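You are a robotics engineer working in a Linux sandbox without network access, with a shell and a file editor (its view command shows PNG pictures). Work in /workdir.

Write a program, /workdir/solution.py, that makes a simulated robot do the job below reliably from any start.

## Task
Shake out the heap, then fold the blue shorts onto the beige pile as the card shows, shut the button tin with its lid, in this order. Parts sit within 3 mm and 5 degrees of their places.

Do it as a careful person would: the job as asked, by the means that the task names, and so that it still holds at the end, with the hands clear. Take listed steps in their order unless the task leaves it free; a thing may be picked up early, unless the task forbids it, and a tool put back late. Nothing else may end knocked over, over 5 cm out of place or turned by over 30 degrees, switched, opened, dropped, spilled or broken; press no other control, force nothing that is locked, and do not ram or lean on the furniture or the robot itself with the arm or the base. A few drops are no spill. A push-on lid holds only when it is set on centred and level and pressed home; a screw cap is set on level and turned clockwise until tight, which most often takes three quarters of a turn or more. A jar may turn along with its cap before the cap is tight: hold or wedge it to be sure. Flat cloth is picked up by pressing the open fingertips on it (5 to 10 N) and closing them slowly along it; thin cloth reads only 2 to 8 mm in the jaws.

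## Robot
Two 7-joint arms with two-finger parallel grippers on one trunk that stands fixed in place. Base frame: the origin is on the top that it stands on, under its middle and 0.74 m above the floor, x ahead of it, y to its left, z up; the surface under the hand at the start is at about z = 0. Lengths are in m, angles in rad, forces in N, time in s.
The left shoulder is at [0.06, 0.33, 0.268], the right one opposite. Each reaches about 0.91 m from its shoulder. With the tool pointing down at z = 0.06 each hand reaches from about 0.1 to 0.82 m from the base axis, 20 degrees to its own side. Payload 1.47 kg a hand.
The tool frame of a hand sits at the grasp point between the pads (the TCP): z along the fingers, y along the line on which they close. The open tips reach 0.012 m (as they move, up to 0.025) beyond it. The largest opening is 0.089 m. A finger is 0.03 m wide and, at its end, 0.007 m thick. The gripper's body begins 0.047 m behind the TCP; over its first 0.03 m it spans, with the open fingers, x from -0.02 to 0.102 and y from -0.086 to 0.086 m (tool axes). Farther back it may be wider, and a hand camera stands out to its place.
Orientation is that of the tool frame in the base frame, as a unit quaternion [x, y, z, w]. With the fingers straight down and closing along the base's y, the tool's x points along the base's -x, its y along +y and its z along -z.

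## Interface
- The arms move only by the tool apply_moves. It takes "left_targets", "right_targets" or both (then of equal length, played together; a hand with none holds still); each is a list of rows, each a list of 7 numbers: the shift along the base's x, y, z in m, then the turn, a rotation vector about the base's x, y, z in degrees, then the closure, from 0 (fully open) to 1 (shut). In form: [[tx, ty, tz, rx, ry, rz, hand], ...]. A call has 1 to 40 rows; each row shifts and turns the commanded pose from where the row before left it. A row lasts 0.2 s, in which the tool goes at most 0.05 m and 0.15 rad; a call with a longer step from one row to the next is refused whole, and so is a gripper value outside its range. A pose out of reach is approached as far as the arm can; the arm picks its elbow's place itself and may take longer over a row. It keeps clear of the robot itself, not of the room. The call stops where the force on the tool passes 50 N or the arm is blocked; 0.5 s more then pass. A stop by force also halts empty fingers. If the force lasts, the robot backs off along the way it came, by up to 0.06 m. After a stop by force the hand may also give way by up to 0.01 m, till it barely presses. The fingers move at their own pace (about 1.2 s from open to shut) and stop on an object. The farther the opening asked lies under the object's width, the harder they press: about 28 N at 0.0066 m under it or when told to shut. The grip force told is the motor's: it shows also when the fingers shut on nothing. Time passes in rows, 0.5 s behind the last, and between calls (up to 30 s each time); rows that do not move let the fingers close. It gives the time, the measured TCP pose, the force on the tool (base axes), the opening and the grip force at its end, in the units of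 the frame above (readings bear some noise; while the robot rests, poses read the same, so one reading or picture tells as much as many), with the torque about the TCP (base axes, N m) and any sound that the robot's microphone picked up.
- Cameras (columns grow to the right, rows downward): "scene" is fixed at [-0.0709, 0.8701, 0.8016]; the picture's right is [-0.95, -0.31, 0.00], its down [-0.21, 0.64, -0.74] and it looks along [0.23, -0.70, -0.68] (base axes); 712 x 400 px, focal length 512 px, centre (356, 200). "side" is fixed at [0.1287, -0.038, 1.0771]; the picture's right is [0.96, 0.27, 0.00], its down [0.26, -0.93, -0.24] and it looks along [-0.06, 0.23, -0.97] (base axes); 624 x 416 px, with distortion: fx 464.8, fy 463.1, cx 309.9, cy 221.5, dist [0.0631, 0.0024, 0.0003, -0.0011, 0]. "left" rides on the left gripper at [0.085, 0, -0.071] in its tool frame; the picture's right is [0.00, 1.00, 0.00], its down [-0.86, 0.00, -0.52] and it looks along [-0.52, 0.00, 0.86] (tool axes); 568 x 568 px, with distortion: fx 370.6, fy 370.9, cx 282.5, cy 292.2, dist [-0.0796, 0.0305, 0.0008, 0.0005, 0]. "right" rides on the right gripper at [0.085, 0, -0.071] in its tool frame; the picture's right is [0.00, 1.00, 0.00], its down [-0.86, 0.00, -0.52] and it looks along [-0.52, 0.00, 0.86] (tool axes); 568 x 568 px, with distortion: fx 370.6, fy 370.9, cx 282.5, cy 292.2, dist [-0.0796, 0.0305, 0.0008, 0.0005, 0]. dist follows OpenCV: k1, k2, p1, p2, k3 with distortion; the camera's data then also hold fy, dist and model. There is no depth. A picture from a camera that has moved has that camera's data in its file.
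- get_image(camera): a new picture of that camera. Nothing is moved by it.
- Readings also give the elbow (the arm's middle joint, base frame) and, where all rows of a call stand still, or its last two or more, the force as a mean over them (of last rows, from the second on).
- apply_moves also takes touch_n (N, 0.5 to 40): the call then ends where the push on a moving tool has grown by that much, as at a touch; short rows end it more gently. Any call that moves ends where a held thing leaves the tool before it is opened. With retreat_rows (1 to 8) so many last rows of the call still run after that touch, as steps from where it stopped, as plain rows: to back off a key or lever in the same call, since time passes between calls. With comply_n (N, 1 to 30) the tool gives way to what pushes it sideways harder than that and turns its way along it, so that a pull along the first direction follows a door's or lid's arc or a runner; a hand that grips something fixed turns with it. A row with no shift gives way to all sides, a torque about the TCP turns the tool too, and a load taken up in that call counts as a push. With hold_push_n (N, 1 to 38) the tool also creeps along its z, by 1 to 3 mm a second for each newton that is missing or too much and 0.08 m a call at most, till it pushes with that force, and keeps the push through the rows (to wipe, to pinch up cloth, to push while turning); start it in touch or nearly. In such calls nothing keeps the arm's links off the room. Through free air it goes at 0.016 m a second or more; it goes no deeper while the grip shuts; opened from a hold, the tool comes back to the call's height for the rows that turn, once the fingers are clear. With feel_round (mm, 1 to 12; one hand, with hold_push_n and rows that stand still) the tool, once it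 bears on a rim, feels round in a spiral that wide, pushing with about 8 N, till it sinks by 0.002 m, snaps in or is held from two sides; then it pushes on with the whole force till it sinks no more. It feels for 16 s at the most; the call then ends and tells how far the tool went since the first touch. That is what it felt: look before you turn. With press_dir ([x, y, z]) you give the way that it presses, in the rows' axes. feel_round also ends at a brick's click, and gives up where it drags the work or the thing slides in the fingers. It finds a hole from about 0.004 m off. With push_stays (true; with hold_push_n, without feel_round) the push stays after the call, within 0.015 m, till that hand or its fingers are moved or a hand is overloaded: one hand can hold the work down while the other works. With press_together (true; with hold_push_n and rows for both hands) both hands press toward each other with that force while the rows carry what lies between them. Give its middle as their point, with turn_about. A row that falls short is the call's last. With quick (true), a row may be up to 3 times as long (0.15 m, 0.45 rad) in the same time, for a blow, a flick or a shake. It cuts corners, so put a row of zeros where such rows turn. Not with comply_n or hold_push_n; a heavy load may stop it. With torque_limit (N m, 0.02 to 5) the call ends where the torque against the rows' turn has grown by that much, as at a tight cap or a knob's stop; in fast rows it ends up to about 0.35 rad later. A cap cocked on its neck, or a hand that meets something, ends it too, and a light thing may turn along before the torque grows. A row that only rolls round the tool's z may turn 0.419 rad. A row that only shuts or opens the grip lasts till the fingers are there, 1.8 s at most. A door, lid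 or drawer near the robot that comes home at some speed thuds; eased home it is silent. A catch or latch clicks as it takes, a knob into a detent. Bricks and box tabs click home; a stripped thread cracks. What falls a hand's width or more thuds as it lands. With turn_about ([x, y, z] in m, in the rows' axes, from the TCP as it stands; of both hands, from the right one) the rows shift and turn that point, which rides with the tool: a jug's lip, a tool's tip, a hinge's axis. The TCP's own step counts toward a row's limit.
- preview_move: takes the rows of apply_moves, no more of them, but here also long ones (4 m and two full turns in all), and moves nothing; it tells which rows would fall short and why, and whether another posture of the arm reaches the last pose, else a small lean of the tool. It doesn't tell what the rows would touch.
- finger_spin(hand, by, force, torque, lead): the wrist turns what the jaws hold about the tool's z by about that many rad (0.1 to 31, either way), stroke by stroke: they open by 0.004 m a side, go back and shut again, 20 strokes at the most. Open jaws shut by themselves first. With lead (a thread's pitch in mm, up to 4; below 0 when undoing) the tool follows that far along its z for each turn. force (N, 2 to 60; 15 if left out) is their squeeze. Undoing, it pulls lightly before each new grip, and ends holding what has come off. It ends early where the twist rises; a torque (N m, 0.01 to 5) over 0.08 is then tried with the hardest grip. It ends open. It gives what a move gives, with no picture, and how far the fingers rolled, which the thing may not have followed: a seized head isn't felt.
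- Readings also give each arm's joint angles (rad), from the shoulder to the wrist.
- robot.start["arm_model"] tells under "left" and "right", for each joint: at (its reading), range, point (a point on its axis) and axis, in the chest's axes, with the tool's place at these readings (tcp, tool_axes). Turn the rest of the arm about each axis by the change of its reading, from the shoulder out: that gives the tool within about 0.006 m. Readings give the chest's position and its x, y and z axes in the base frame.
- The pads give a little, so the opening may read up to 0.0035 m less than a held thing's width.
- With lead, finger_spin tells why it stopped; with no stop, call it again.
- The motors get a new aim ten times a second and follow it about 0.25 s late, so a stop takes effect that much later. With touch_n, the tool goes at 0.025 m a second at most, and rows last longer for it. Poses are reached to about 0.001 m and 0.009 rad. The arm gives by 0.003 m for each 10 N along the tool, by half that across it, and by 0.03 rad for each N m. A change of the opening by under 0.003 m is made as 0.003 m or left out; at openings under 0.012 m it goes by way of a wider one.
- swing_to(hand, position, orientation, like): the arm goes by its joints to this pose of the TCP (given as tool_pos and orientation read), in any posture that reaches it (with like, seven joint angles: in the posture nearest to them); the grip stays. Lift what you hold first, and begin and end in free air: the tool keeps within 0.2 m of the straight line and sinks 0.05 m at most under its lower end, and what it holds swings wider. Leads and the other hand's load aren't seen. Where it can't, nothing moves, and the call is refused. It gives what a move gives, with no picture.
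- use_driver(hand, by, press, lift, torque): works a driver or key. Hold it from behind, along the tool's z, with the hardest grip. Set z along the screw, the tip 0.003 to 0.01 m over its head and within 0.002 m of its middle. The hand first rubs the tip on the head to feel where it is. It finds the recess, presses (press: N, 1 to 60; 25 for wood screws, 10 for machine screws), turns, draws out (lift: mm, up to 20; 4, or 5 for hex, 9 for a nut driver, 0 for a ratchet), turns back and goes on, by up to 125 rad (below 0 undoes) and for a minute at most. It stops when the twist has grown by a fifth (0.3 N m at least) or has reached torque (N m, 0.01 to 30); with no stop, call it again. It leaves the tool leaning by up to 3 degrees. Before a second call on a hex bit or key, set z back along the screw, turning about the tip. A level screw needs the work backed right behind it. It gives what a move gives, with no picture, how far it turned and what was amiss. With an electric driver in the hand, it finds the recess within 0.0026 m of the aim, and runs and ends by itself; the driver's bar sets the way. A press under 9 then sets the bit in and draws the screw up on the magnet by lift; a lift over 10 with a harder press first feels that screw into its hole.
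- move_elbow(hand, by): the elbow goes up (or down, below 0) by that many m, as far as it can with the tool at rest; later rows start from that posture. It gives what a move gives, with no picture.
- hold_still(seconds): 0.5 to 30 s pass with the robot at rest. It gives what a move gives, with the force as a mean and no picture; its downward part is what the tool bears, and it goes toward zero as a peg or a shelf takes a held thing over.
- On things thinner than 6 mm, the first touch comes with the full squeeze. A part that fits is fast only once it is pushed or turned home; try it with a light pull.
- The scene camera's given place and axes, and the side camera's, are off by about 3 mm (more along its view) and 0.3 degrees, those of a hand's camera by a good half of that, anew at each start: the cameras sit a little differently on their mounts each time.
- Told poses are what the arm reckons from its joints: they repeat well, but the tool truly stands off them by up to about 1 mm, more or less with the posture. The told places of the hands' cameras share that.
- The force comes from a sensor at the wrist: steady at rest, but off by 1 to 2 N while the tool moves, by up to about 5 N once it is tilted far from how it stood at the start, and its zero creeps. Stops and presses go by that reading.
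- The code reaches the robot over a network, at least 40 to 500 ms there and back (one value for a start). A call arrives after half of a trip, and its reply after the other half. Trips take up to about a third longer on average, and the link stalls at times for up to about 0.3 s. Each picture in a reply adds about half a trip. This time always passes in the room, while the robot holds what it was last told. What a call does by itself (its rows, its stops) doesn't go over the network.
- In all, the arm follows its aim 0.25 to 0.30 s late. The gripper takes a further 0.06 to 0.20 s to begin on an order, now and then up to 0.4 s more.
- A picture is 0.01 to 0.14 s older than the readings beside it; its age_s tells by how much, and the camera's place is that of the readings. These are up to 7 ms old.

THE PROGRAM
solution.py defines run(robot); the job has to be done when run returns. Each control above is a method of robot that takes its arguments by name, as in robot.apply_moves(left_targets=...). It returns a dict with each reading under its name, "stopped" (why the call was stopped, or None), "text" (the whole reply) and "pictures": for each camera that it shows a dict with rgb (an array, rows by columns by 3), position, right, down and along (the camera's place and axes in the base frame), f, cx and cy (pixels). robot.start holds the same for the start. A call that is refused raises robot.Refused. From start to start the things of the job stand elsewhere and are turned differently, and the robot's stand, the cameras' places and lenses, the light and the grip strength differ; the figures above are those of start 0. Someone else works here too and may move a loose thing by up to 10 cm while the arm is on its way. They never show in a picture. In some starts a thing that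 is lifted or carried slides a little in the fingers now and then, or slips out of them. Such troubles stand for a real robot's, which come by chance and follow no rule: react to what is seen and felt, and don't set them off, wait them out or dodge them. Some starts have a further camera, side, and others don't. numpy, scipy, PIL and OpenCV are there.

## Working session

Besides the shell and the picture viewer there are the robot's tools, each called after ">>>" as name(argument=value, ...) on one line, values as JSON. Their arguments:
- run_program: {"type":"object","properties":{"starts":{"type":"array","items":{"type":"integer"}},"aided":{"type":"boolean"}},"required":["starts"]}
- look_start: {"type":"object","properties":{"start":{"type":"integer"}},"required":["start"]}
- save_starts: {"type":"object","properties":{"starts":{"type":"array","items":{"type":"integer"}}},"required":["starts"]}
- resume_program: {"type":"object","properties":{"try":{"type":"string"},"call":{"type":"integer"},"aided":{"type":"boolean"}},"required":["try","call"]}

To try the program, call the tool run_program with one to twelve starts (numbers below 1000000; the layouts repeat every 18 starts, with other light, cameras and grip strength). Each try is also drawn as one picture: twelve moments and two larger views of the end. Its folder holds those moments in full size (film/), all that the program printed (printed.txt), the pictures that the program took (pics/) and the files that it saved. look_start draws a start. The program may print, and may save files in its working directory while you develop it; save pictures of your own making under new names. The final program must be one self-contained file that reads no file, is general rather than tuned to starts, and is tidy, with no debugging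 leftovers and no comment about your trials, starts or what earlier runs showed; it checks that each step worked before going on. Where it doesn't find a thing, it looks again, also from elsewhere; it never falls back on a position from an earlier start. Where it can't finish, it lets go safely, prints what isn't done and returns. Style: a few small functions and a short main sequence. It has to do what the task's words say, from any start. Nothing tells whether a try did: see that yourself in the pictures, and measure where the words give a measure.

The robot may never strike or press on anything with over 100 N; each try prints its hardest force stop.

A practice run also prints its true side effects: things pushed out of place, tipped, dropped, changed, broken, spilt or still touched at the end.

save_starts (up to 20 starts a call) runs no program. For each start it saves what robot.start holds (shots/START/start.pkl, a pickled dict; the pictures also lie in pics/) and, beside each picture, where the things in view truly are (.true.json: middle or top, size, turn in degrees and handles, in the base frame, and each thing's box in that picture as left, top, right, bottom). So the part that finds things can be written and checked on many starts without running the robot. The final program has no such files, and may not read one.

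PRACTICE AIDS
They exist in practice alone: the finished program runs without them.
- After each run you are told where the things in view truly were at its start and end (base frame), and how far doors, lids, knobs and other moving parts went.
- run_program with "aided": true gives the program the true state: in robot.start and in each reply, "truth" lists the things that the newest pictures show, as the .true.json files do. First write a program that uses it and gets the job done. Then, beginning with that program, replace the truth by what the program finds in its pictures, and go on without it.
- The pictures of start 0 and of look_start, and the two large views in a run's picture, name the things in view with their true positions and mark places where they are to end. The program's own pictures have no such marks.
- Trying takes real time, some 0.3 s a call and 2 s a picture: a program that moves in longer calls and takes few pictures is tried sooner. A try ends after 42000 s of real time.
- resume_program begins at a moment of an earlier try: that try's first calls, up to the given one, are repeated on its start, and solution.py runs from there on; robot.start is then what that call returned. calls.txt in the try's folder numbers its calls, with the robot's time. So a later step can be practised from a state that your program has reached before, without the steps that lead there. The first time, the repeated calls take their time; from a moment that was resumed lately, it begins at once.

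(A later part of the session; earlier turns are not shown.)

>>> run_program(starts=[9,4,17,8,11,13,1,3,6,14,22,31], aided=true)

```text
start 9: the program crashed; ended at 73 s after 41 calls; force stops 0; side effects: none; picture: runs/006_start9/film.png
truly, at the start (base frame, m): blue shorts middle [0.285, 0.035, 0.031], its own corners (two of the hem, then the upper outer ends) [[0.333, 0.023, 0.001], [0.321, 0.154, 0.002], [0.218, 0.158, 0.006], [0.196, 0.008, 0.004]], the middle of its top edge [0.26, 0.102, 0.001], 18% lying open; red button tin middle [0.273, 0.445, 0.018], turned 90.0 degrees; button tin lid middle [0.424, 0.466, 0.016], turned 92.0 degrees; red band t-shirt middle [0.023, 0.573, 0.037], its own corners (two of the hem, then the upper outer ends) [[-0.036, 0.547, 0.001], [0.015, 0.594, 0.001], [0.129, 0.561, 0.006], [0.049, 0.532, 0.001]], the middle of its top edge [0.035, 0.559, 0.076], 16% lying open
truly, at the end (base frame, m): blue shorts middle [0.318, 0.096, 0.014], its own corners (two of the hem, then the upper outer ends) [[0.239, 0.276, 0.002], [0.276, 0.182, 0.002], [0.302, -0.111, 0.001], [0.318, -0.063, 0.004]], the middle of its top edge [0.22, 0.044, 0.003], 45% lying open; red button tin middle [0.273, 0.445, 0.018], turned 90.0 degrees; button tin lid middle [0.424, 0.466, 0.016], turned 92.0 degrees; lid mat middle [0.424, 0.466, 0.004], turned 92.0 degrees; red band t-shirt middle [0.023, 0.573, 0.037], its own corners (two of the hem, then the upper outer ends) [[-0.036, 0.547, 0.001], [0.015, 0.594, 0.001], [0.129, 0.561, 0.006], [0.049, 0.532, 0.001]], the middle of its top edge [0.035, 0.559, 0.076], 16% lying open
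| l [0.439, 0.202, 0.038] w3.8 F[-0.7, 0.0, 3.9] | r [0.44, -0.084, 0.037] w3.2 F[-0.9, 0.1, 0.2]
  t62.5 r1969 | l [0.278, 0.181, 0.446] w89.0 F[0.3, 0.1, 0.8] | r [0.28, -0.201, 0.447] w89.0 F[-0.4, 0.3, 0.1]
F1 TRUE [[0.241, 0.276, 0.004], [0.276, 0.182, 0.002], [0.302, -0.111, 0.001], [0.318, -0.063, 0.004]] neck [0.22, 0.044, 0.003] open 0.44 top 0.05 {'corners': [[0.174, -0.042, 0.007], [0.468, -0.098, 0.011], [0.419, 0.312, 0.005], [0.187, 0.23, 0.003]]}
F1 TRUE [[0.241, 0.276, 0.004], [0.276, 0.182, 0.002], [0.302, -0.111, 0.001], [0.318, -0.063, 0.004]] neck [0.22, 0.044, 0.003] open 0.44 top 0.05 {'corners': [[0.174, -0.042, 0.007], [0.468, -0.098, 0.011], [0.419, 0.312, 0.005], [0.187, 0.23, 0.003]]}
  t66.4 r2007 | l [0.203, 0.314, 0.034] w45.1 F[0.1, 0.2, -0.2] | r [0.429, 0.312, 0.036] w44.8 F[-0.2, 0.5, 0.3]
  t70.6 r2090 | l [0.201, 0.314, 0.028] w0.0 F[-0.4, 0.0, 8.2] OFF [-0.004, 0.0, -0.01] 0.00 q[0.95, -0.59, -1.08, 3.02, -0.65, 0.98, 0.58] | r [0.43, 0.314, 0.028] w0.0 F[-0.8, -1.5, 5.5] OFF [-0.0, 0.001, -0.01] 0.01 q[0.91, 1.14, 0.28, 0.92, -0.3, 0.94, 1.16]
  t72.4 r2116 | l [0.2, 0.315, 0.086] w0.0 F[0.0, 0.7, -0.2] | r [0.43, 0.313, 0.084] w0.0 F[-0.2, 0.3, 0.1]
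empty TRUE [[0.239, 0.276, 0.002], [0.276, 0.182, 0.002], [0.302, -0.111, 0.001], [0.318, -0.063, 0.004]] neck [0.22, 0.044, 0.003] open 0.45 top 0.05 {'corners': [[0.174, -0.042, 0.007], [0.468, -0.098, 0.011], [0.419, 0.326, 0.002], [0.187, 0.23, 0.003]]}
Traceback (most recent call last):
  File "solution.py", line 507, in run
    elif plan[0] == "ii": variant_ii(A, plan[1])
                          ~~~~~~~~~~^^^^^^^^^^^^
  File "solution.py", line 434, in variant_ii
    to_pile(A, np.array([0.205, y]), np.array([0.43, y]))
    ~~~~~~~^^^^^^^^^^^^^^^^^^^^^^^^^^^^^^^^^^^^^^^^^^^^^^
  File "solution.py", line 380, in to_pile
    pinch(A, {"left": (pl, natural("left", pl, ang, prefer=ang - 180 if ang > 130 else ang)), "right": (pr, natural("right", pr, ang, prefer=ang - 180))}, floor=0.008)
    ~~~~~^^^^^^^^^^^^^^^^^^^^^^^^^^^^^^^^^^^^^^^^^^^^^^^^^^^^^^^^^^^^^^^^^^^^^^^^^^^^^^^^^^^^^^^^^^^^^^^^^^^^^^^^^^^^^^^^^^^^^^^^^^^^^^^^^^^^^^^^^^^^^^^^^^^^^^^^^^^^^^
  File "solution.py", line 266, in pinch
    raise RuntimeError("pinch empty")
RuntimeError: pinch empty

start 4: the program crashed; ended at 58 s after 30 calls; force stops 1, the hardest at 55 N; side effects: blue shorts is still touched; picture: runs/006_start4/film.png
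truly, at the start (base frame, m): blue shorts middle [0.285, 0.035, 0.031], its own corners (two of the hem, then the upper outer ends) [[0.333, 0.024, 0.001], [0.321, 0.154, 0.002], [0.218, 0.158, 0.006], [0.196, 0.008, 0.004]], the middle of its top edge [0.26, 0.102, 0.001], 18% lying open; red button tin middle [0.253, 0.478, 0.018], turned 66.0 degrees; button tin lid middle [0.374, 0.494, 0.016], turned 59.0 degrees; lid mat middle [0.374, 0.494, 0.004], turned 59.0 degrees
truly, at the end (base frame, m): blue shorts middle [0.301, 0.006, 0.009], its own corners (two of the hem, then the upper outer ends) [[0.542, -0.168, -0.1], [0.181, 0.251, 0.002], [0.142, 0.162, 0.013], [0.148, -0.142, 0.041]], the middle of its top edge [0.15, -0.019, 0.002], 57% lying open; red button tin middle [0.253, 0.478, 0.018], turned 66.0 degrees; button tin lid middle [0.374, 0.494, 0.016], turned 59.0 degrees; folded shorts middle [0.314, -0.355, 0.032], turned 98.0 degrees; folded shorts middle [0.306, -0.352, 0.016], turned 95.0 degrees; linen board middle [0.307, -0.355, 0.004], turned 96.0 degrees; shorts folding card middle [-0.174, 0.081, 0.041], turned 90.0 degrees
], [0.289, -0.16, 0.338]]}
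  t38.7 r1413 | l [0.16, 0.18, 0.046] w4.3 F[1.6, -1.1, 0.6] | r [0.16, -0.159, 0.046] w7.2 F[1.2, 2.5, -0.2]
  t42.3 r1490 | l [0.281, 0.18, 0.451] w88.4 F[-0.8, -0.4, 0.5] | r [0.28, -0.2, 0.452] w88.4 F[-0.9, 0.1, 0.6]
F0 TRUE [[0.539, -0.168, -0.102], [0.185, 0.26, 0.002], [0.149, 0.18, 0.012], [0.148, -0.161, 0.017]] neck [0.154, -0.004, 0.001] open 0.58 top 0.04 {'corners': [[0.138, -0.159, 0.02], [0.507, -0.221, -0.014], [0.376, 0.224, 0.003], [0.163, 0.282, 0.014]]}
F0 TRUE [[0.539, -0.168, -0.102], [0.185, 0.26, 0.002], [0.149, 0.18, 0.012], [0.148, -0.161, 0.017]] neck [0.154, -0.004, 0.001] open 0.58 top 0.04 {'corners': [[0.138, -0.159, 0.02], [0.507, -0.221, -0.014], [0.376, 0.224, 0.003], [0.163, 0.282, 0.014]]}
  t46.3 r1527 | l [0.177, -0.14, 0.039] w44.8 F[0.3, -0.2, 0.4] | r [0.443, -0.25, 0.055] w49.7 F[-0.2, 0.9, 0.8] OFF [0.004, -0.003, 0.021] 0.02 q[0.92, 0.1, -0.7, 2.52, 0.11, 0.56, 0.14] stops so far: 1, the hardest at 55 N stopped in row 12 (right hand): the force on the tool passed its limit at 55 N (the readings are from after the stop); the commanded pose is now the measured one
  t55.8 r1856 | l [0.177, -0.141, 0.029] w8.8 F[1.1, 0.8, 5.2] OFF [0.0, -0.001, -0.011] 0.00 q[1.65, 0.4, -0.32, 2.18, 0.23, 0.6, -1.98] | r [0.442, -0.248, 0.058] w0.0 F[-2.1, -1.0, 8.2] stops so far: 1, the hardest at 55 N
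  t57.3 r1904 | l [0.178, -0.14, 0.086] w4.3 F[1.1, 0.9, -0.7] | r [0.441, -0.249, 0.117] w0.0 F[-0.2, 0.3, -0.2] stops so far: 1, the hardest at 55 N
empty TRUE [[0.542, -0.168, -0.1], [0.181, 0.251, 0.002], [0.142, 0.162, 0.013], [0.148, -0.142, 0.041]] neck [0.15, -0.019, 0.002] open 0.57 top 0.079 {'corners': [[0.502, -0.224, 0.0], [0.535, 0.041, -0.048], [0.159, 0.272, 0.015], [0.135, -0.149, 0.05]]}
Traceback (most recent call last):
  File "solution.py", line 507, in run
    elif plan[0] == "ii": variant_ii(A, plan[1])
                          ~~~~~~~~~~^^^^^^^^^^^^
  File "solution.py", line 409, in variant_ii
    pinch(A, {"left": (p1, natural("left", p1, 0, prefer=0) - 180), "right": (p2, 0)})
    ~~~~~^^^^^^^^^^^^^^^^^^^^^^^^^^^^^^^^^^^^^^^^^^^^^^^^^^^^^^^^^^^^^^^^^^^^^^^^^^^^^
  File "solution.py", line 266, in pinch
    raise RuntimeError("pinch empty")
RuntimeError: pinch empty

start 17: the program ran to its end; ended at 48 s after 18 calls; force stops 0; side effects: blue shorts is still touched; picture: runs/006_start17/film.png
truly, at the start (base frame, m): blue shorts middle [0.285, 0.035, 0.031], its own corners (two of the hem, then the upper outer ends) [[0.333, 0.023, 0.001], [0.321, 0.154, 0.002], [0.218, 0.158, 0.006], [0.196, 0.008, 0.004]], the middle of its top edge [0.26, 0.102, 0.001], 18% lying open; red button tin middle [0.271, 0.456, 0.018], turned 98.0 degrees; button tin lid middle [0.37, 0.451, 0.016], turned 74.0 degrees; red band t-shirt middle [0.023, 0.573, 0.037], its own corners (two of the hem, then the upper outer ends) [[-0.036, 0.547, 0.001], [0.015, 0.594, 0.001], [0.129, 0.561, 0.006], [0.049, 0.532, 0.001]], the middle of its top edge [0.035, 0.559, 0.076], 16% lying open
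truly, at the end (base frame, m): blue shorts middle [0.33, 0.026, 0.413], its own corners (two of the hem, then the upper outer ends) [[0.365, -0.094, 0.123], [0.358, 0.202, 0.503], [0.229, 0.057, 0.336], [0.328, -0.161, 0.557]], the middle of its top edge [0.274, -0.074, 0.42], 19% lying open; red button tin middle [0.271, 0.456, 0.018], turned 98.0 degrees; button tin lid middle [0.37, 0.451, 0.016], turned 74.0 degrees
plan 0.3634 ('y', 0.4, False, 0.05)
start TRUE [[0.333, 0.023, 0.001], [0.321, 0.154, 0.002], [0.218, 0.158, 0.006], [0.196, 0.008, 0.004]] neck [0.26, 0.102, 0.001] open 0.18 top 0.112 {'corners': [[0.24, -0.07, 0.002], [0.382, -0.022, 0.026], [0.323, 0.188, 0.014], [0.202, 0.157, 0.012]]}
  t10.4 r52 | l [0.225, 0.146, 0.04] w50.5 F[0.0, 0.7, 0.6]
  t15.7 r319 | l [0.226, 0.144, 0.032] w5.9 F[1.7, 0.1, 5.4] OFF [0.001, -0.001, -0.008] 0.01 q[0.61, -0.3, 0.3, 3.03, 0.24, 0.4, 1.18]
  t18.5 r504 | l [0.27, 0.27, 0.138] w5.0 F[-0.1, -0.5, -0.7]
one TRUE [[0.332, 0.026, 0.001], [0.324, 0.308, 0.064], [0.268, 0.271, 0.107], [0.186, 0.055, 0.002]] neck [0.301, 0.16, 0.004] open 0.22 top 0.138 {'corners': [[0.234, -0.063, 0.001], [0.374, -0.004, 0.035], [0.347, 0.321, 0.098], [0.233, 0.257, 0.114]]}
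  t23.8 r780 | r [0.199, 0.062, 0.04] w50.2 F[0.1, -0.5, 0.3]
  t33.8 r1222 | r [0.201, 0.062, 0.029] w5.9 F[-0.3, -0.1, 5.3] OFF [0.002, 0.0, -0.012] 0.01 q[-0.6, -0.79, 1.84, 2.36, 1.09, 0.88, 1.57]
  t37.0 r1330 | l [0.329, 0.193, 0.579] w5.0 F[1.4, -15.2, -1.5] | r [0.326, -0.094, 0.578] w5.3 F[-0.8, 15.2, -1.8]
  t40.4 r1427 | l [0.33, 0.26, 0.578] w4.3 F[-0.5, -1.3, -0.8] | r [0.328, -0.16, 0.577] w5.0 F[0.0, 1.2, -1.5]
taut TRUE [[0.364, -0.089, 0.125], [0.359, 0.204, 0.503], [0.231, 0.057, 0.338], [0.327, -0.164, 0.558]] neck [0.274, -0.075, 0.422] open 0.19 top 0.578 {'corners': [[0.306, -0.193, 0.438], [0.327, -0.199, 0.539], [0.331, 0.296, 0.548], [0.321, 0.304, 0.546]]}
  t47.3 r1627 | l [0.329, 0.258, 0.578] w4.3 F[0.3, -1.0, -1.4] | r [0.328, -0.158, 0.577] w5.0 F[-0.1, 1.1, -1.8]
shaken TRUE [[0.362, -0.093, 0.123], [0.358, 0.202, 0.503], [0.229, 0.057, 0.336], [0.328, -0.161, 0.557]] neck [0.274, -0.074, 0.42] open 0.19 top 0.577 {'corners': [[0.305, -0.191, 0.438], [0.328, -0.197, 0.523], [0.331, 0.294, 0.548], [0.32, 0.302, 0.546]]}
corner not held left

start 8: the program ran to its end; ended at 41 s after 18 calls; force stops 0; side effects: blue shorts is still touched; picture: runs/006_start8/film.png
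truly, at the start (base frame, m): blue shorts middle [0.285, 0.035, 0.031], its own corners (two of the hem, then the upper outer ends) [[0.333, 0.023, 0.001], [0.321, 0.154, 0.002], [0.218, 0.158, 0.006], [0.196, 0.008, 0.004]], the middle of its top edge [0.26, 0.102, 0.001], 18% lying open; red button tin middle [0.295, 0.497, 0.018], turned 83.0 degrees; button tin lid middle [0.401, 0.433, 0.016], turned 76.0 degrees; red band t-shirt middle [0.023, 0.573, 0.037], its own corners (two of the hem, then the upper outer ends) [[-0.036, 0.547, 0.001], [0.015, 0.594, 0.001], [0.129, 0.561, 0.006], [0.049, 0.532, 0.001]], the middle of its top edge [0.035, 0.559, 0.076], 16% lying open
truly, at the end (base frame, m): blue shorts middle [0.328, 0.029, 0.413], its own corners (two of the hem, then the upper outer ends) [[0.358, -0.097, 0.123], [0.361, 0.206, 0.502], [0.225, 0.057, 0.34], [0.328, -0.161, 0.558]], the middle of its top edge [0.272, -0.066, 0.422], 19% lying open; red button tin middle [0.295, 0.497, 0.018], turned 83.0 degrees; button tin lid middle [0.401, 0.433, 0.016], turned 76.0 degrees
plan 0.2663 ('y', 0.36, False, 0.065)
start TRUE [[0.333, 0.023, 0.001], [0.321, 0.154, 0.002], [0.218, 0.158, 0.006], [0.196, 0.008, 0.004]] neck [0.26, 0.102, 0.001] open 0.18 top 0.112 {'corners': [[0.24, -0.07, 0.002], [0.382, -0.022, 0.026], [0.323, 0.188, 0.014], [0.202, 0.157, 0.012]]}
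  t8.6 r50 | l [0.224, 0.145, 0.04] w49.6 F[-0.3, 0.0, 0.9]
  t17.8 r592 | l [0.226, 0.144, 0.033] w6.4 F[0.0, 0.0, 6.2]
  t20.1 r732 | l [0.27, 0.27, 0.138] w4.8 F[-0.1, -0.5, -0.9]
one TRUE [[0.333, 0.025, 0.001], [0.319, 0.311, 0.059], [0.269, 0.27, 0.106], [0.186, 0.055, 0.002]] neck [0.308, 0.153, 0.004] open 0.22 top 0.138 {'corners': [[0.236, -0.066, 0.001], [0.367, -0.016, 0.033], [0.344, 0.327, 0.089], [0.233, 0.257, 0.114]]}
  t23.8 r911 | r [0.199, 0.062, 0.04] w50.0 F[0.6, -0.8, 0.4]
  t29.8 r1178 | r [0.201, 0.063, 0.029] w5.2 F[1.8, 0.2, 4.5] OFF [0.002, 0.001, -0.012] 0.01 q[-0.59, -0.79, 1.84, 2.36, 1.09, 0.88, 1.58]
  t32.6 r1285 | l [0.329, 0.193, 0.58] w4.8 F[0.5, -14.8, -0.7] | r [0.326, -0.094, 0.579] w5.2 F[-0.7, 15.3, -1.7]
  t35.6 r1368 | l [0.33, 0.26, 0.578] w4.4 F[0.0, -1.5, -1.0] | r [0.329, -0.16, 0.577] w5.2 F[0.0, 0.9, -1.4]
taut TRUE [[0.369, -0.092, 0.127], [0.361, 0.207, 0.502], [0.223, 0.058, 0.343], [0.328, -0.164, 0.558]] neck [0.271, -0.067, 0.423] open 0.2 top 0.579 {'corners': [[0.309, -0.194, 0.439], [0.335, -0.193, 0.546], [0.33, 0.297, 0.551], [0.318, 0.305, 0.549]]}
  t40.4 r1486 | l [0.329, 0.258, 0.578] w4.4 F[-0.1, -1.1, -0.7] | r [0.329, -0.158, 0.577] w5.2 F[0.2, 0.6, -1.5]
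shaken TRUE [[0.357, -0.098, 0.123], [0.361, 0.205, 0.502], [0.226, 0.057, 0.339], [0.328, -0.161, 0.558]] neck [0.273, -0.066, 0.422] open 0.19 top 0.579 {'corners': [[0.306, -0.193, 0.44], [0.335, -0.19, 0.547], [0.329, 0.296, 0.55], [0.318, 0.303, 0.548]]}
corner not held left

start 11: the program ran to its end; ended at 44 s after 18 calls; force stops 0; side effects: blue shorts is still touched; picture: runs/006_start11/film.png
truly, at the start (base frame, m): blue shorts middle [0.285, 0.035, 0.031], its own corners (two of the hem, then the upper outer ends) [[0.333, 0.023, 0.001], [0.321, 0.154, 0.002], [0.218, 0.158, 0.006], [0.196, 0.008, 0.004]], the middle of its top edge [0.26, 0.102, 0.001], 18% lying open; red button tin middle [0.293, 0.498, 0.018], turned 107.0 degrees; button tin lid middle [0.411, 0.481, 0.016], turned 86.0 degrees; red band t-shirt middle [0.023, 0.573, 0.037], its own corners (two of the hem, then the upper outer ends) [[-0.036, 0.547, 0.001], [0.015, 0.594, 0.001], [0.129, 0.561, 0.006], [0.049, 0.532, 0.001]], the middle of its top edge [0.035, 0.559, 0.076], 16% lying open
truly, at the end (base frame, m): blue shorts middle [0.336, 0.028, 0.392], its own corners (two of the hem, then the upper outer ends) [[0.375, -0.103, 0.108], [0.321, 0.322, 0.504], [0.227, 0.044, 0.324], [0.311, -0.146, 0.536]], the middle of its top edge [0.265, -0.066, 0.361], 22% lying open; red button tin middle [0.293, 0.498, 0.018], turned 107.0 degrees; button tin lid middle [0.411, 0.481, 0.016], turned 86.0 degrees
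plan 0.3119 ('far',)
start TRUE [[0.333, 0.023, 0.001], [0.321, 0.154, 0.002], [0.218, 0.158, 0.006], [0.196, 0.008, 0.004]] neck [0.26, 0.102, 0.001] open 0.18 top 0.112 {'corners': [[0.24, -0.07, 0.002], [0.382, -0.022, 0.026], [0.323, 0.188, 0.014], [0.202, 0.157, 0.012]]}
  t8.7 r48 | l [0.225, 0.146, 0.04] w50.1 F[-0.1, -0.2, 1.1]
  t18.3 r632 | l [0.226, 0.145, 0.033] w6.9 F[1.0, 1.0, 6.2]
  t20.0 r726 | l [0.268, 0.271, 0.138] w4.5 F[0.0, -0.5, -0.4]
one TRUE [[0.333, 0.023, 0.001], [0.326, 0.299, 0.063], [0.149, 0.156, 0.004], [0.195, 0.008, 0.004]] neck [0.259, 0.105, 0.002] open 0.25 top 0.136 {'corners': [[0.24, -0.07, 0.003], [0.393, -0.007, 0.026], [0.354, 0.301, 0.096], [0.149, 0.156, 0.004]]}
  t23.4 r882 | r [0.207, 0.018, 0.041] w50.4 F[0.3, 0.1, 0.9]
  t33.3 r1343 | r [0.208, 0.019, 0.032] w8.4 F[2.0, 1.4, 6.0] OFF [0.001, 0.002, -0.009] 0.01 q[-0.5, -0.81, 1.73, 2.49, 1.15, 0.9, 1.28]
  t36.5 r1436 | l [0.33, 0.2, 0.579] w4.5 F[-0.3, -0.4, -1.0] | r [0.329, -0.101, 0.578] w2.7 F[0.2, 0.6, -1.5]
  t39.6 r1510 | l [0.329, 0.261, 0.578] w4.5 F[-0.4, -0.5, -1.0] | r [0.328, -0.161, 0.578] w2.7 F[0.2, 1.0, -1.4]
taut TRUE [[0.367, -0.096, 0.111], [0.321, 0.324, 0.504], [0.226, 0.044, 0.328], [0.31, -0.149, 0.536]] neck [0.263, -0.067, 0.363] open 0.22 top 0.577 {'corners': [[0.307, -0.181, 0.413], [0.336, -0.19, 0.526], [0.332, 0.351, 0.535], [0.323, 0.344, 0.526]]}
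  t43.8 r1636 | l [0.33, 0.258, 0.579] w4.5 F[-0.1, -0.9, -1.0] | r [0.329, -0.158, 0.578] w2.7 F[0.2, 0.9, -1.5]
shaken TRUE [[0.374, -0.101, 0.108], [0.32, 0.322, 0.504], [0.225, 0.044, 0.325], [0.311, -0.146, 0.536]] neck [0.266, -0.068, 0.36] open 0.22 top 0.577 {'corners': [[0.311, -0.18, 0.411], [0.358, -0.163, 0.27], [0.331, 0.349, 0.536], [0.322, 0.342, 0.526]]}
corner not held left

start 13: the program crashed; ended at 21 s after 9 calls; force stops 0; side effects: none; picture: runs/006_start13/film.png
truly, at the start (base frame, m): blue shorts middle [0.275, 0.085, 0.031], its own corners (two of the hem, then the upper outer ends) [[0.227, 0.096, 0.001], [0.239, -0.034, 0.002], [0.342, -0.038, 0.006], [0.364, 0.112, 0.004]], the middle of its top edge [0.3, 0.018, 0.001], 18% lying open; red button tin middle [0.265, 0.492, 0.018], turned 96.0 degrees; button tin lid middle [0.402, 0.45, 0.016], turned 64.0 degrees; red band t-shirt middle [0.023, 0.573, 0.037], its own corners (two of the hem, then the upper outer ends) [[-0.036, 0.547, 0.001], [0.015, 0.594, 0.001], [0.129, 0.561, 0.006], [0.049, 0.532, 0.001]], the middle of its top edge [0.035, 0.559, 0.076], 16% lying open
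truly, at the end (base frame, m): blue shorts middle [0.28, 0.087, 0.026], its own corners (two of the hem, then the upper outer ends) [[0.226, 0.097, 0.001], [0.249, -0.039, 0.002], [0.351, -0.038, 0.006], [0.365, 0.112, 0.003]], the middle of its top edge [0.3, 0.016, 0.001], 18% lying open; red button tin middle [0.265, 0.492, 0.018], turned 96.0 degrees; button tin lid middle [0.402, 0.45, 0.016], turned 64.0 degrees; folded shorts middle [0.314, -0.268, 0.032], turned 88.0 degrees; folded shorts middle [0.308, -0.263, 0.016], turned 85.0 degrees; lid mat middle [0.402, 0.45, 0.004], turned 64.0 degrees; linen board middle [0.309, -0.266, 0.004], turned 86.0 degrees
plan 0.3674 ('ii', False)
start TRUE [[0.227, 0.096, 0.001], [0.239, -0.034, 0.002], [0.342, -0.038, 0.006], [0.364, 0.112, 0.004]] neck [0.3, 0.018, 0.001] open 0.18 top 0.112 {'corners': [[0.237, -0.069, 0.014], [0.358, -0.038, 0.012], [0.32, 0.19, 0.002], [0.178, 0.142, 0.026]]}
  t9.7 r63 | l [0.351, 0.108, 0.042] w50.5 F[0.2, -0.3, 5.8]
  t18.9 r753 | l [0.35, 0.108, 0.035] w0.0 F[-0.6, 0.4, 5.5]
  t20.2 r830 | l [0.35, 0.109, 0.092] w0.0 F[0.2, -0.2, 0.2]
empty TRUE [[0.226, 0.097, 0.001], [0.249, -0.039, 0.002], [0.351, -0.038, 0.006], [0.365, 0.112, 0.003]] neck [0.3, 0.016, 0.001] open 0.18 top 0.08 {'corners': [[0.251, -0.068, 0.002], [0.367, -0.036, 0.013], [0.319, 0.196, 0.003], [0.182, 0.146, 0.042]]}
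Traceback (most recent call last):
  File "solution.py", line 507, in run
    elif plan[0] == "ii": variant_ii(A, plan[1])
                          ~~~~~~~~~~^^^^^^^^^^^^
  File "solution.py", line 397, in variant_ii
    d = waist_up(A)
  File "solution.py", line 345, in waist_up
    pinch(A, {"left": (p, natural("left", p, b + 90, prefer=0))}, gap=0.05, floor=0.01)
    ~~~~~^^^^^^^^^^^^^^^^^^^^^^^^^^^^^^^^^^^^^^^^^^^^^^^^^^^^^^^^^^^^^^^^^^^^^^^^^^^^^^
  File "solution.py", line 266, in pinch
    raise RuntimeError("pinch empty")
RuntimeError: pinch empty

start 1: the program ran to its end; ended at 77 s after 38 calls; force stops 0; side effects: none; picture: runs/006_start1/film.png
truly, at the start (base frame, m): blue shorts middle [0.283, 0.048, 0.029], its own corners (two of the hem, then the upper outer ends) [[0.33, 0.018, 0.001], [0.31, 0.113, 0.001], [0.295, 0.149, 0.036], [0.327, 0.046, 0.003]], the middle of its top edge [0.266, 0.133, 0.042], 20% lying open; red button tin middle [0.28, 0.463, 0.018], turned 74.0 degrees; button tin lid middle [0.424, 0.44, 0.016], turned 74.0 degrees; red band t-shirt middle [0.023, 0.573, 0.037], its own corners (two of the hem, then the upper outer ends) [[-0.036, 0.547, 0.001], [0.015, 0.594, 0.001], [0.129, 0.561, 0.006], [0.049, 0.532, 0.001]], the middle of its top edge [0.035, 0.559, 0.076], 16% lying open
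truly, at the end (base frame, m): blue shorts middle [0.282, -0.044, 0.022], its own corners (two of the hem, then the upper outer ends) [[0.26, -0.269, 0.047], [0.248, 0.171, 0.009], [0.349, 0.085, 0.002], [0.302, -0.24, 0.052]], the middle of its top edge [0.304, -0.086, 0.011], 38% lying open; red button tin middle [0.28, 0.463, 0.018], turned 74.0 degrees; button tin lid middle [0.424, 0.44, 0.016], turned 74.0 degrees
, 0.342]]}
ell 0.4943000000000005
  t48.4 r1650 | l [0.278, 0.16, 0.349] w88.7 F[-0.1, 0.0, -0.2] | r [0.33, -0.3, 0.148] w4.4 F[0.3, 1.1, -0.8]
tail [0.314 0.098] [0.3284679  0.07761177] -54.63970400472285
lay2 TRUE [[0.314, -0.213, 0.03], [0.373, 0.056, 0.002], [0.417, 0.015, 0.006], [0.293, -0.298, 0.048]] neck [0.338, -0.146, 0.002] open 0.29 top 0.142 {'corners': [[0.357, -0.326, 0.12], [0.47, 0.089, 0.01], [0.296, 0.092, 0.012], [0.267, -0.315, 0.067]]}
  t50.8 r1744 | l [0.327, 0.078, 0.033] w44.4 F[-0.3, 0.3, 0.7]
  t55.1 r1901 | l [0.329, 0.076, 0.032] w8.0 F[-0.6, -0.6, 8.0]
  t57.9 r2000 | l [0.328, 0.19, 0.546] w5.6 F[0.0, -0.3, -1.3] | r [0.329, -0.188, 0.547] w4.4 F[0.0, 0.5, -1.2]
both TRUE [[0.246, -0.269, 0.351], [0.329, 0.159, 0.489], [0.327, 0.09, 0.259], [0.303, -0.248, 0.419]] neck [0.339, -0.099, 0.314] open 0.2 top 0.543 {'corners': [[0.311, -0.25, 0.417], [0.33, 0.216, 0.518], [0.323, 0.222, 0.507], [0.246, -0.28, 0.36]]}
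  t60.7 r2075 | l [0.328, 0.227, 0.545] w5.3 F[-0.3, -1.9, -1.7] OFF [-0.002, -0.04, -0.005] 0.01 q[0.81, -0.37, -0.27, 1.42, -0.11, 2.08, -1.07] | r [0.33, -0.225, 0.548] w4.4 F[-0.1, 2.7, -1.2] OFF [-0.0, 0.042, -0.002] 0.01 q[-1.3, -0.72, 0.66, 1.35, 0.58, 2.31, 1.22] stopped in row 5 (right hand): the force on the tool changed by as much as was asked; the commanded pose now lies on the row's line, as far along as the tool got
taut TRUE [[0.272, -0.288, 0.337], [0.323, 0.195, 0.49], [0.342, 0.089, 0.266], [0.307, -0.262, 0.408]] neck [0.342, -0.099, 0.324] open 0.19 top 0.54 {'corners': [[0.346, -0.252, 0.523], [0.326, 0.259, 0.52], [0.324, 0.26, 0.507], [0.257, -0.286, 0.409]]}
  t64.8 r2182 | l [0.328, 0.211, 0.546] w5.3 F[-0.3, -0.7, -1.6] | r [0.33, -0.211, 0.547] w4.4 F[-0.1, 1.2, -1.3]
shaken TRUE [[0.255, -0.28, 0.342], [0.322, 0.183, 0.489], [0.329, 0.089, 0.26], [0.315, -0.262, 0.408]] neck [0.338, -0.1, 0.316] open 0.2 top 0.54 {'corners': [[0.324, -0.262, 0.406], [0.327, 0.244, 0.52], [0.325, 0.244, 0.507], [0.255, -0.292, 0.349]]}
  t70.6 r2345 | l [0.26, 0.212, 0.082] w5.3 F[-0.3, 0.1, -0.4] | r [0.261, -0.21, 0.084] w4.4 F[-0.5, 0.9, 8.0]
  t75.5 r2433 | l [0.301, 0.2, 0.451] w88.7 F[0.2, 0.4, -0.4] | r [0.3, -0.2, 0.452] w88.7 F[0.3, -0.2, -0.6]
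laid TRUE [[0.26, -0.269, 0.047], [0.248, 0.171, 0.009], [0.349, 0.085, 0.002], [0.302, -0.24, 0.052]] neck [0.304, -0.086, 0.011] open 0.38 top 0.092 {'corners': [[0.175, -0.252, 0.023], [0.36, -0.23, 0.051], [0.365, 0.18, 0.001], [0.236, 0.246, 0.005]]}

start 3: the program ran to its end; ended at 75 s after 38 calls; force stops 0; side effects: none; picture: runs/006_start3/film.png
truly, at the start (base frame, m): blue shorts middle [0.277, 0.072, 0.029], its own corners (two of the hem, then the upper outer ends) [[0.23, 0.101, 0.001], [0.251, 0.007, 0.001], [0.265, -0.029, 0.036], [0.233, 0.074, 0.003]], the middle of its top edge [0.295, -0.014, 0.042], 20% lying open; red button tin middle [0.289, 0.449, 0.018], turned 63.0 degrees; button tin lid middle [0.411, 0.467, 0.016], turned 61.0 degrees; red band t-shirt middle [0.023, 0.573, 0.037], its own corners (two of the hem, then the upper outer ends) [[-0.036, 0.547, 0.001], [0.015, 0.594, 0.001], [0.129, 0.561, 0.006], [0.049, 0.532, 0.001]], the middle of its top edge [0.035, 0.559, 0.076], 16% lying open
truly, at the end (base frame, m): blue shorts middle [0.29, -0.025, 0.032], its own corners (two of the hem, then the upper outer ends) [[0.312, 0.245, 0.008], [0.27, -0.271, 0.083], [0.321, -0.151, 0.022], [0.392, 0.171, 0.002]], the middle of its top edge [0.345, 0.017, 0.001], 37% lying open; red button tin middle [0.289, 0.449, 0.018], turned 63.0 degrees; button tin lid middle [0.411, 0.467, 0.016], turned 61.0 degrees; folded shorts middle [0.323, -0.31, 0.032], turned 90.0 degrees
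ell 0.5504000000000006
  t46.9 r1634 | l [0.278, 0.16, 0.348] w88.8 F[-0.1, -0.2, -0.1] | r [0.33, -0.301, 0.187] w5.9 F[-0.1, 0.0, -0.8]
tail [0.336 0.148] [0.3318243 0.1233512] -99.61506985871428
lay2 TRUE [[0.326, 0.112, 0.002], [0.333, -0.313, 0.128], [0.295, -0.142, 0.026], [0.472, 0.013, 0.001]] neck [0.419, -0.093, 0.002] open 0.37 top 0.191 {'corners': [[0.316, -0.331, 0.137], [0.378, -0.317, 0.116], [0.433, 0.108, 0.01], [0.223, 0.136, 0.009]]}
  t50.0 r1770 | l [0.33, 0.124, 0.032] w45.1 F[0.0, 0.0, 0.3]
  t54.1 r1935 | l [0.332, 0.123, 0.03] w3.7 F[1.4, -1.6, 6.1]
  t56.8 r2026 | l [0.327, 0.216, 0.546] w3.7 F[0.4, -1.8, -1.8] | r [0.33, -0.216, 0.547] w5.9 F[0.0, 1.2, -1.5]
both TRUE [[0.308, 0.232, 0.303], [0.321, -0.22, 0.494], [0.272, -0.168, 0.252], [0.337, 0.19, 0.318]] neck [0.311, 0.023, 0.266] open 0.17 top 0.551 {'corners': [[0.287, -0.231, 0.458], [0.341, -0.257, 0.516], [0.331, 0.233, 0.379], [0.294, 0.233, 0.305]]}
  t59.0 r2083 | l [0.327, 0.238, 0.547] w3.7 F[0.2, -3.0, -1.3] OFF [-0.003, -0.057, -0.003] 0.01 q[-0.09, -0.38, 0.26, 1.42, 0.1, 2.09, 1.77] | r [0.33, -0.238, 0.547] w5.9 F[-0.3, 2.5, -1.3] OFF [-0.0, 0.058, -0.003] 0.01 q[-1.33, -0.73, 0.64, 1.37, 0.58, 2.31, 1.17] stopped in row 4 (right hand): the force on the tool changed by as much as was asked; the commanded pose now lies on the row's line, as far along as the tool got
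taut TRUE [[0.308, 0.215, 0.298], [0.312, -0.235, 0.498], [0.305, -0.165, 0.255], [0.358, 0.198, 0.323]] neck [0.324, 0.029, 0.275] open 0.14 top 0.551 {'corners': [[0.301, -0.258, 0.481], [0.363, -0.256, 0.545], [0.328, 0.249, 0.521], [0.308, 0.234, 0.416]]}
  t63.2 r2191 | l [0.327, 0.224, 0.547] w3.7 F[-0.1, -1.3, -1.2] | r [0.33, -0.223, 0.546] w5.9 F[-0.6, 1.3, -1.5]
shaken TRUE [[0.305, 0.236, 0.302], [0.313, -0.222, 0.497], [0.284, -0.169, 0.251], [0.34, 0.194, 0.319]] neck [0.312, 0.025, 0.268] open 0.16 top 0.551 {'corners': [[0.295, -0.24, 0.47], [0.343, -0.26, 0.516], [0.329, 0.237, 0.378], [0.29, 0.236, 0.304]]}
  t69.0 r2357 | l [0.26, 0.223, 0.081] w3.7 F[-0.2, -0.6, 0.4] | r [0.263, -0.222, 0.085] w5.9 F[0.8, -1.4, 12.8]
  t74.2 r2459 | l [0.301, 0.2, 0.451] w88.8 F[0.1, -0.1, 0.1] | r [0.302, -0.2, 0.451] w88.8 F[-0.2, -0.6, 0.7]
laid TRUE [[0.312, 0.245, 0.008], [0.27, -0.271, 0.083], [0.321, -0.151, 0.022], [0.392, 0.171, 0.002]] neck [0.345, 0.017, 0.001] open 0.37 top 0.108 {'corners': [[0.265, -0.277, 0.073], [0.329, -0.287, 0.062], [0.311, 0.251, 0.02], [0.183, 0.24, 0.011]]}

start 6: the program ran to its end; ended at 87 s after 38 calls; force stops 0; side effects: none; picture: runs/006_start6/film.png
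truly, at the start (base frame, m): blue shorts middle [0.277, 0.072, 0.029], its own corners (two of the hem, then the upper outer ends) [[0.23, 0.101, 0.001], [0.251, 0.007, 0.001], [0.265, -0.029, 0.036], [0.233, 0.074, 0.003]], the middle of its top edge [0.295, -0.014, 0.042], 20% lying open; red button tin middle [0.263, 0.483, 0.018], turned 94.0 degrees; button tin lid middle [0.355, 0.462, 0.016], turned 82.0 degrees; red band t-shirt middle [0.023, 0.573, 0.037], its own corners (two of the hem, then the upper outer ends) [[-0.036, 0.547, 0.001], [0.015, 0.594, 0.001], [0.129, 0.561, 0.006], [0.049, 0.532, 0.001]], the middle of its top edge [0.035, 0.559, 0.076], 16% lying open
truly, at the end (base frame, m): blue shorts middle [0.286, -0.001, 0.016], its own corners (two of the hem, then the upper outer ends) [[0.245, 0.268, 0.002], [0.37, -0.05, 0.001], [0.247, -0.269, 0.062], [0.442, -0.084, 0.004]], the middle of its top edge [0.282, -0.181, 0.009], 38% lying open; red button tin middle [0.263, 0.483, 0.018], turned 94.0 degrees; button tin lid middle [0.355, 0.462, 0.016], turned 82.0 degrees
 [0.361, 0.121, 0.651] open 0.12 top 0.813 {'corners': [[0.335, -0.025, 0.212], [0.436, 0.071, 0.358], [0.312, 0.187, 0.37], [0.23, 0.042, 0.334]]}
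ell 0.4663000000000005
  t52.6 r1793 | l [0.279, 0.16, 0.348] w88.8 F[0.0, -0.7, 0.9] | r [0.33, -0.3, 0.148] w4.8 F[0.2, 0.6, -0.5]
tail [0.342 0.162] [0.33707859 0.13748919] -101.35318559809755
lay2 TRUE [[0.289, 0.023, 0.001], [0.18, 0.071, 0.028], [0.348, -0.325, 0.125], [0.301, -0.016, 0.077]] neck [0.376, -0.189, 0.083] open 0.28 top 0.139 {'corners': [[0.348, -0.325, 0.125], [0.376, -0.24, 0.084], [0.363, 0.161, 0.02], [0.162, 0.051, 0.032]]}
  t56.1 r1902 | l [0.336, 0.138, 0.031] w45.3 F[-0.5, 0.2, 0.4]
  t59.9 r2026 | l [0.337, 0.138, 0.027] w5.3 F[-0.2, -0.3, 6.5]
  t63.6 r2115 | l [0.329, 0.173, 0.548] w4.8 F[-0.2, 0.1, -1.3] | r [0.33, -0.174, 0.548] w4.8 F[-0.4, -0.2, -0.9]
both TRUE [[0.26, 0.198, 0.365], [0.266, 0.028, 0.159], [0.332, -0.204, 0.524], [0.345, -0.094, 0.197]] neck [0.34, -0.163, 0.376] open 0.14 top 0.554 {'corners': [[0.332, -0.204, 0.524], [0.332, -0.204, 0.524], [0.363, 0.175, 0.319], [0.249, 0.191, 0.358]]}
  t68.5 r2219 | l [0.328, 0.251, 0.548] w4.8 F[-0.2, -2.6, -1.3] | r [0.329, -0.251, 0.547] w4.8 F[0.2, 2.7, -0.8] stopped in row 8 (right hand): the force on the tool changed by as much as was asked; the commanded pose now lies on the row's line, as far along as the tool got
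taut TRUE [[0.276, 0.28, 0.363], [0.298, -0.049, 0.2], [0.332, -0.281, 0.523], [0.342, -0.078, 0.231]] neck [0.326, -0.176, 0.39] open 0.15 top 0.554 {'corners': [[0.332, -0.281, 0.523], [0.332, -0.281, 0.523], [0.334, 0.277, 0.512], [0.262, 0.279, 0.358]]}
  t73.4 r2341 | l [0.328, 0.236, 0.548] w4.8 F[-0.1, -0.9, -1.3] | r [0.33, -0.237, 0.547] w4.8 F[0.0, 1.1, -1.2]
shaken TRUE [[0.273, 0.259, 0.359], [0.295, -0.059, 0.172], [0.332, -0.266, 0.524], [0.338, -0.084, 0.216]] neck [0.324, -0.177, 0.383] open 0.15 top 0.554 {'corners': [[0.332, -0.266, 0.524], [0.332, -0.266, 0.524], [0.333, 0.262, 0.512], [0.26, 0.255, 0.353]]}
  t79.8 r2473 | l [0.26, 0.237, 0.08] w4.8 F[-0.1, 0.4, 0.1] | r [0.261, -0.237, 0.081] w4.8 F[-0.7, -0.4, 0.9]
  t84.4 r2536 | l [0.3, 0.2, 0.451] w88.8 F[-0.2, -0.5, 0.6] | r [0.301, -0.201, 0.451] w88.8 F[-0.1, -0.1, 0.7]
laid TRUE [[0.245, 0.268, 0.002], [0.37, -0.05, 0.001], [0.247, -0.269, 0.062], [0.442, -0.084, 0.004]] neck [0.282, -0.181, 0.009] open 0.38 top 0.069 {'corners': [[0.236, -0.267, 0.048], [0.444, -0.09, 0.028], [0.353, 0.207, 0.007], [0.194, 0.257, 0.019]]}

start 14: the program ran to its end; ended at 82 s after 38 calls; force stops 0; side effects: none; picture: runs/006_start14/film.png
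truly, at the start (base frame, m): blue shorts middle [0.283, 0.048, 0.029], its own corners (two of the hem, then the upper outer ends) [[0.33, 0.018, 0.001], [0.31, 0.113, 0.001], [0.295, 0.149, 0.036], [0.327, 0.046, 0.003]], the middle of its top edge [0.266, 0.133, 0.042], 20% lying open; red button tin middle [0.29, 0.437, 0.018], turned 92.0 degrees; button tin lid middle [0.417, 0.505, 0.016], turned 117.0 degrees; red band t-shirt middle [0.023, 0.573, 0.037], its own corners (two of the hem, then the upper outer ends) [[-0.036, 0.547, 0.001], [0.015, 0.594, 0.001], [0.129, 0.561, 0.006], [0.049, 0.532, 0.001]], the middle of its top edge [0.035, 0.559, 0.076], 16% lying open
truly, at the end (base frame, m): blue shorts middle [0.291, -0.024, 0.034], its own corners (two of the hem, then the upper outer ends) [[0.301, -0.167, 0.041], [0.297, 0.137, 0.001], [0.307, 0.155, 0.044], [0.271, -0.188, 0.045]], the middle of its top edge [0.324, -0.031, 0.004], 23% lying open; red button tin middle [0.29, 0.437, 0.018], turned 92.0 degrees; button tin lid middle [0.417, 0.505, 0.016], turned 117.0 degrees; folded shorts middle [0.309, -0.317, 0.032], turned 84.0 degrees
80000000000003
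  t48.8 r1674 | l [0.279, 0.16, 0.347] w88.8 F[0.2, -0.3, -0.2] | r [0.329, -0.301, 0.147] w5.6 F[0.0, 1.4, -0.8]
tail [0.33  0.064] [0.33708886 0.0400261 ] -73.5275323647844
lay2 TRUE [[0.289, -0.123, 0.007], [0.399, -0.081, 0.001], [0.42, 0.022, 0.034], [0.285, -0.28, 0.046]] neck [0.398, -0.158, 0.022] open 0.21 top 0.153 {'corners': [[0.354, -0.327, 0.127], [0.418, 0.039, 0.022], [0.284, 0.048, 0.018], [0.303, -0.317, 0.08]]}
  t52.5 r1819 | l [0.335, 0.04, 0.032] w45.2 F[0.1, 0.1, 1.1]
  t57.0 r1995 | l [0.337, 0.038, 0.033] w6.8 F[-0.5, -1.9, 8.2]
  t60.0 r2082 | l [0.329, 0.121, 0.546] w5.2 F[0.3, -0.1, -1.3] | r [0.329, -0.119, 0.547] w5.6 F[-0.4, -0.3, -1.0]
both TRUE [[0.246, -0.131, 0.28], [0.296, 0.082, 0.302], [0.366, 0.126, 0.507], [0.277, -0.163, 0.42]] neck [0.37, -0.032, 0.395] open 0.14 top 0.553 {'corners': [[0.348, -0.153, 0.509], [0.398, 0.121, 0.273], [0.319, 0.151, 0.519], [0.25, -0.157, 0.277]]}
  t64.0 r2194 | l [0.33, 0.179, 0.547] w5.2 F[0.1, -1.1, -1.5] OFF [-0.001, -0.02, -0.003] 0.01 q[-0.14, -0.32, 0.43, 1.36, 0.14, 2.08, 1.92] | r [0.328, -0.177, 0.546] w5.6 F[-0.1, 1.4, -1.1] OFF [-0.002, 0.022, -0.004] 0.01 q[-1.22, -0.71, 0.71, 1.31, 0.62, 2.31, 1.38] stopped in row 7 (left hand): the force on the tool changed by as much as was asked; the commanded pose now lies on the row's line, as far along as the tool got
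taut TRUE [[0.278, -0.19, 0.276], [0.285, 0.147, 0.304], [0.363, 0.169, 0.495], [0.33, -0.201, 0.409]] neck [0.358, -0.02, 0.441] open 0.14 top 0.552 {'corners': [[0.346, -0.202, 0.516], [0.337, 0.203, 0.516], [0.318, 0.207, 0.519], [0.278, -0.197, 0.298]]}
  t68.8 r2339 | l [0.329, 0.164, 0.547] w5.2 F[0.2, -0.1, -1.1] | r [0.328, -0.161, 0.547] w5.6 F[-0.1, 0.4, -1.0]
shaken TRUE [[0.256, -0.175, 0.277], [0.283, 0.127, 0.303], [0.364, 0.159, 0.498], [0.32, -0.201, 0.41]] neck [0.364, -0.023, 0.427] open 0.15 top 0.552 {'corners': [[0.344, -0.192, 0.516], [0.364, 0.159, 0.498], [0.318, 0.193, 0.519], [0.256, -0.19, 0.274]]}
  t75.3 r2513 | l [0.26, 0.164, 0.08] w5.2 F[0.3, 0.2, 0.6] | r [0.261, -0.162, 0.085] w5.6 F[-1.6, -0.7, 9.7]
  t80.5 r2628 | l [0.301, 0.2, 0.451] w88.4 F[-0.1, -0.1, -0.2] | r [0.302, -0.201, 0.452] w88.8 F[-0.3, 0.1, -0.4]
laid TRUE [[0.301, -0.167, 0.041], [0.297, 0.137, 0.001], [0.307, 0.155, 0.044], [0.271, -0.188, 0.045]] neck [0.324, -0.031, 0.004] open 0.23 top 0.116 {'corners': [[0.197, -0.183, 0.03], [0.31, -0.202, 0.069], [0.375, 0.151, 0.008], [0.213, 0.166, 0.058]]}

start 22: the program ran to its end; ended at 83 s after 38 calls; force stops 0; side effects: none; picture: runs/006_start22/film.png
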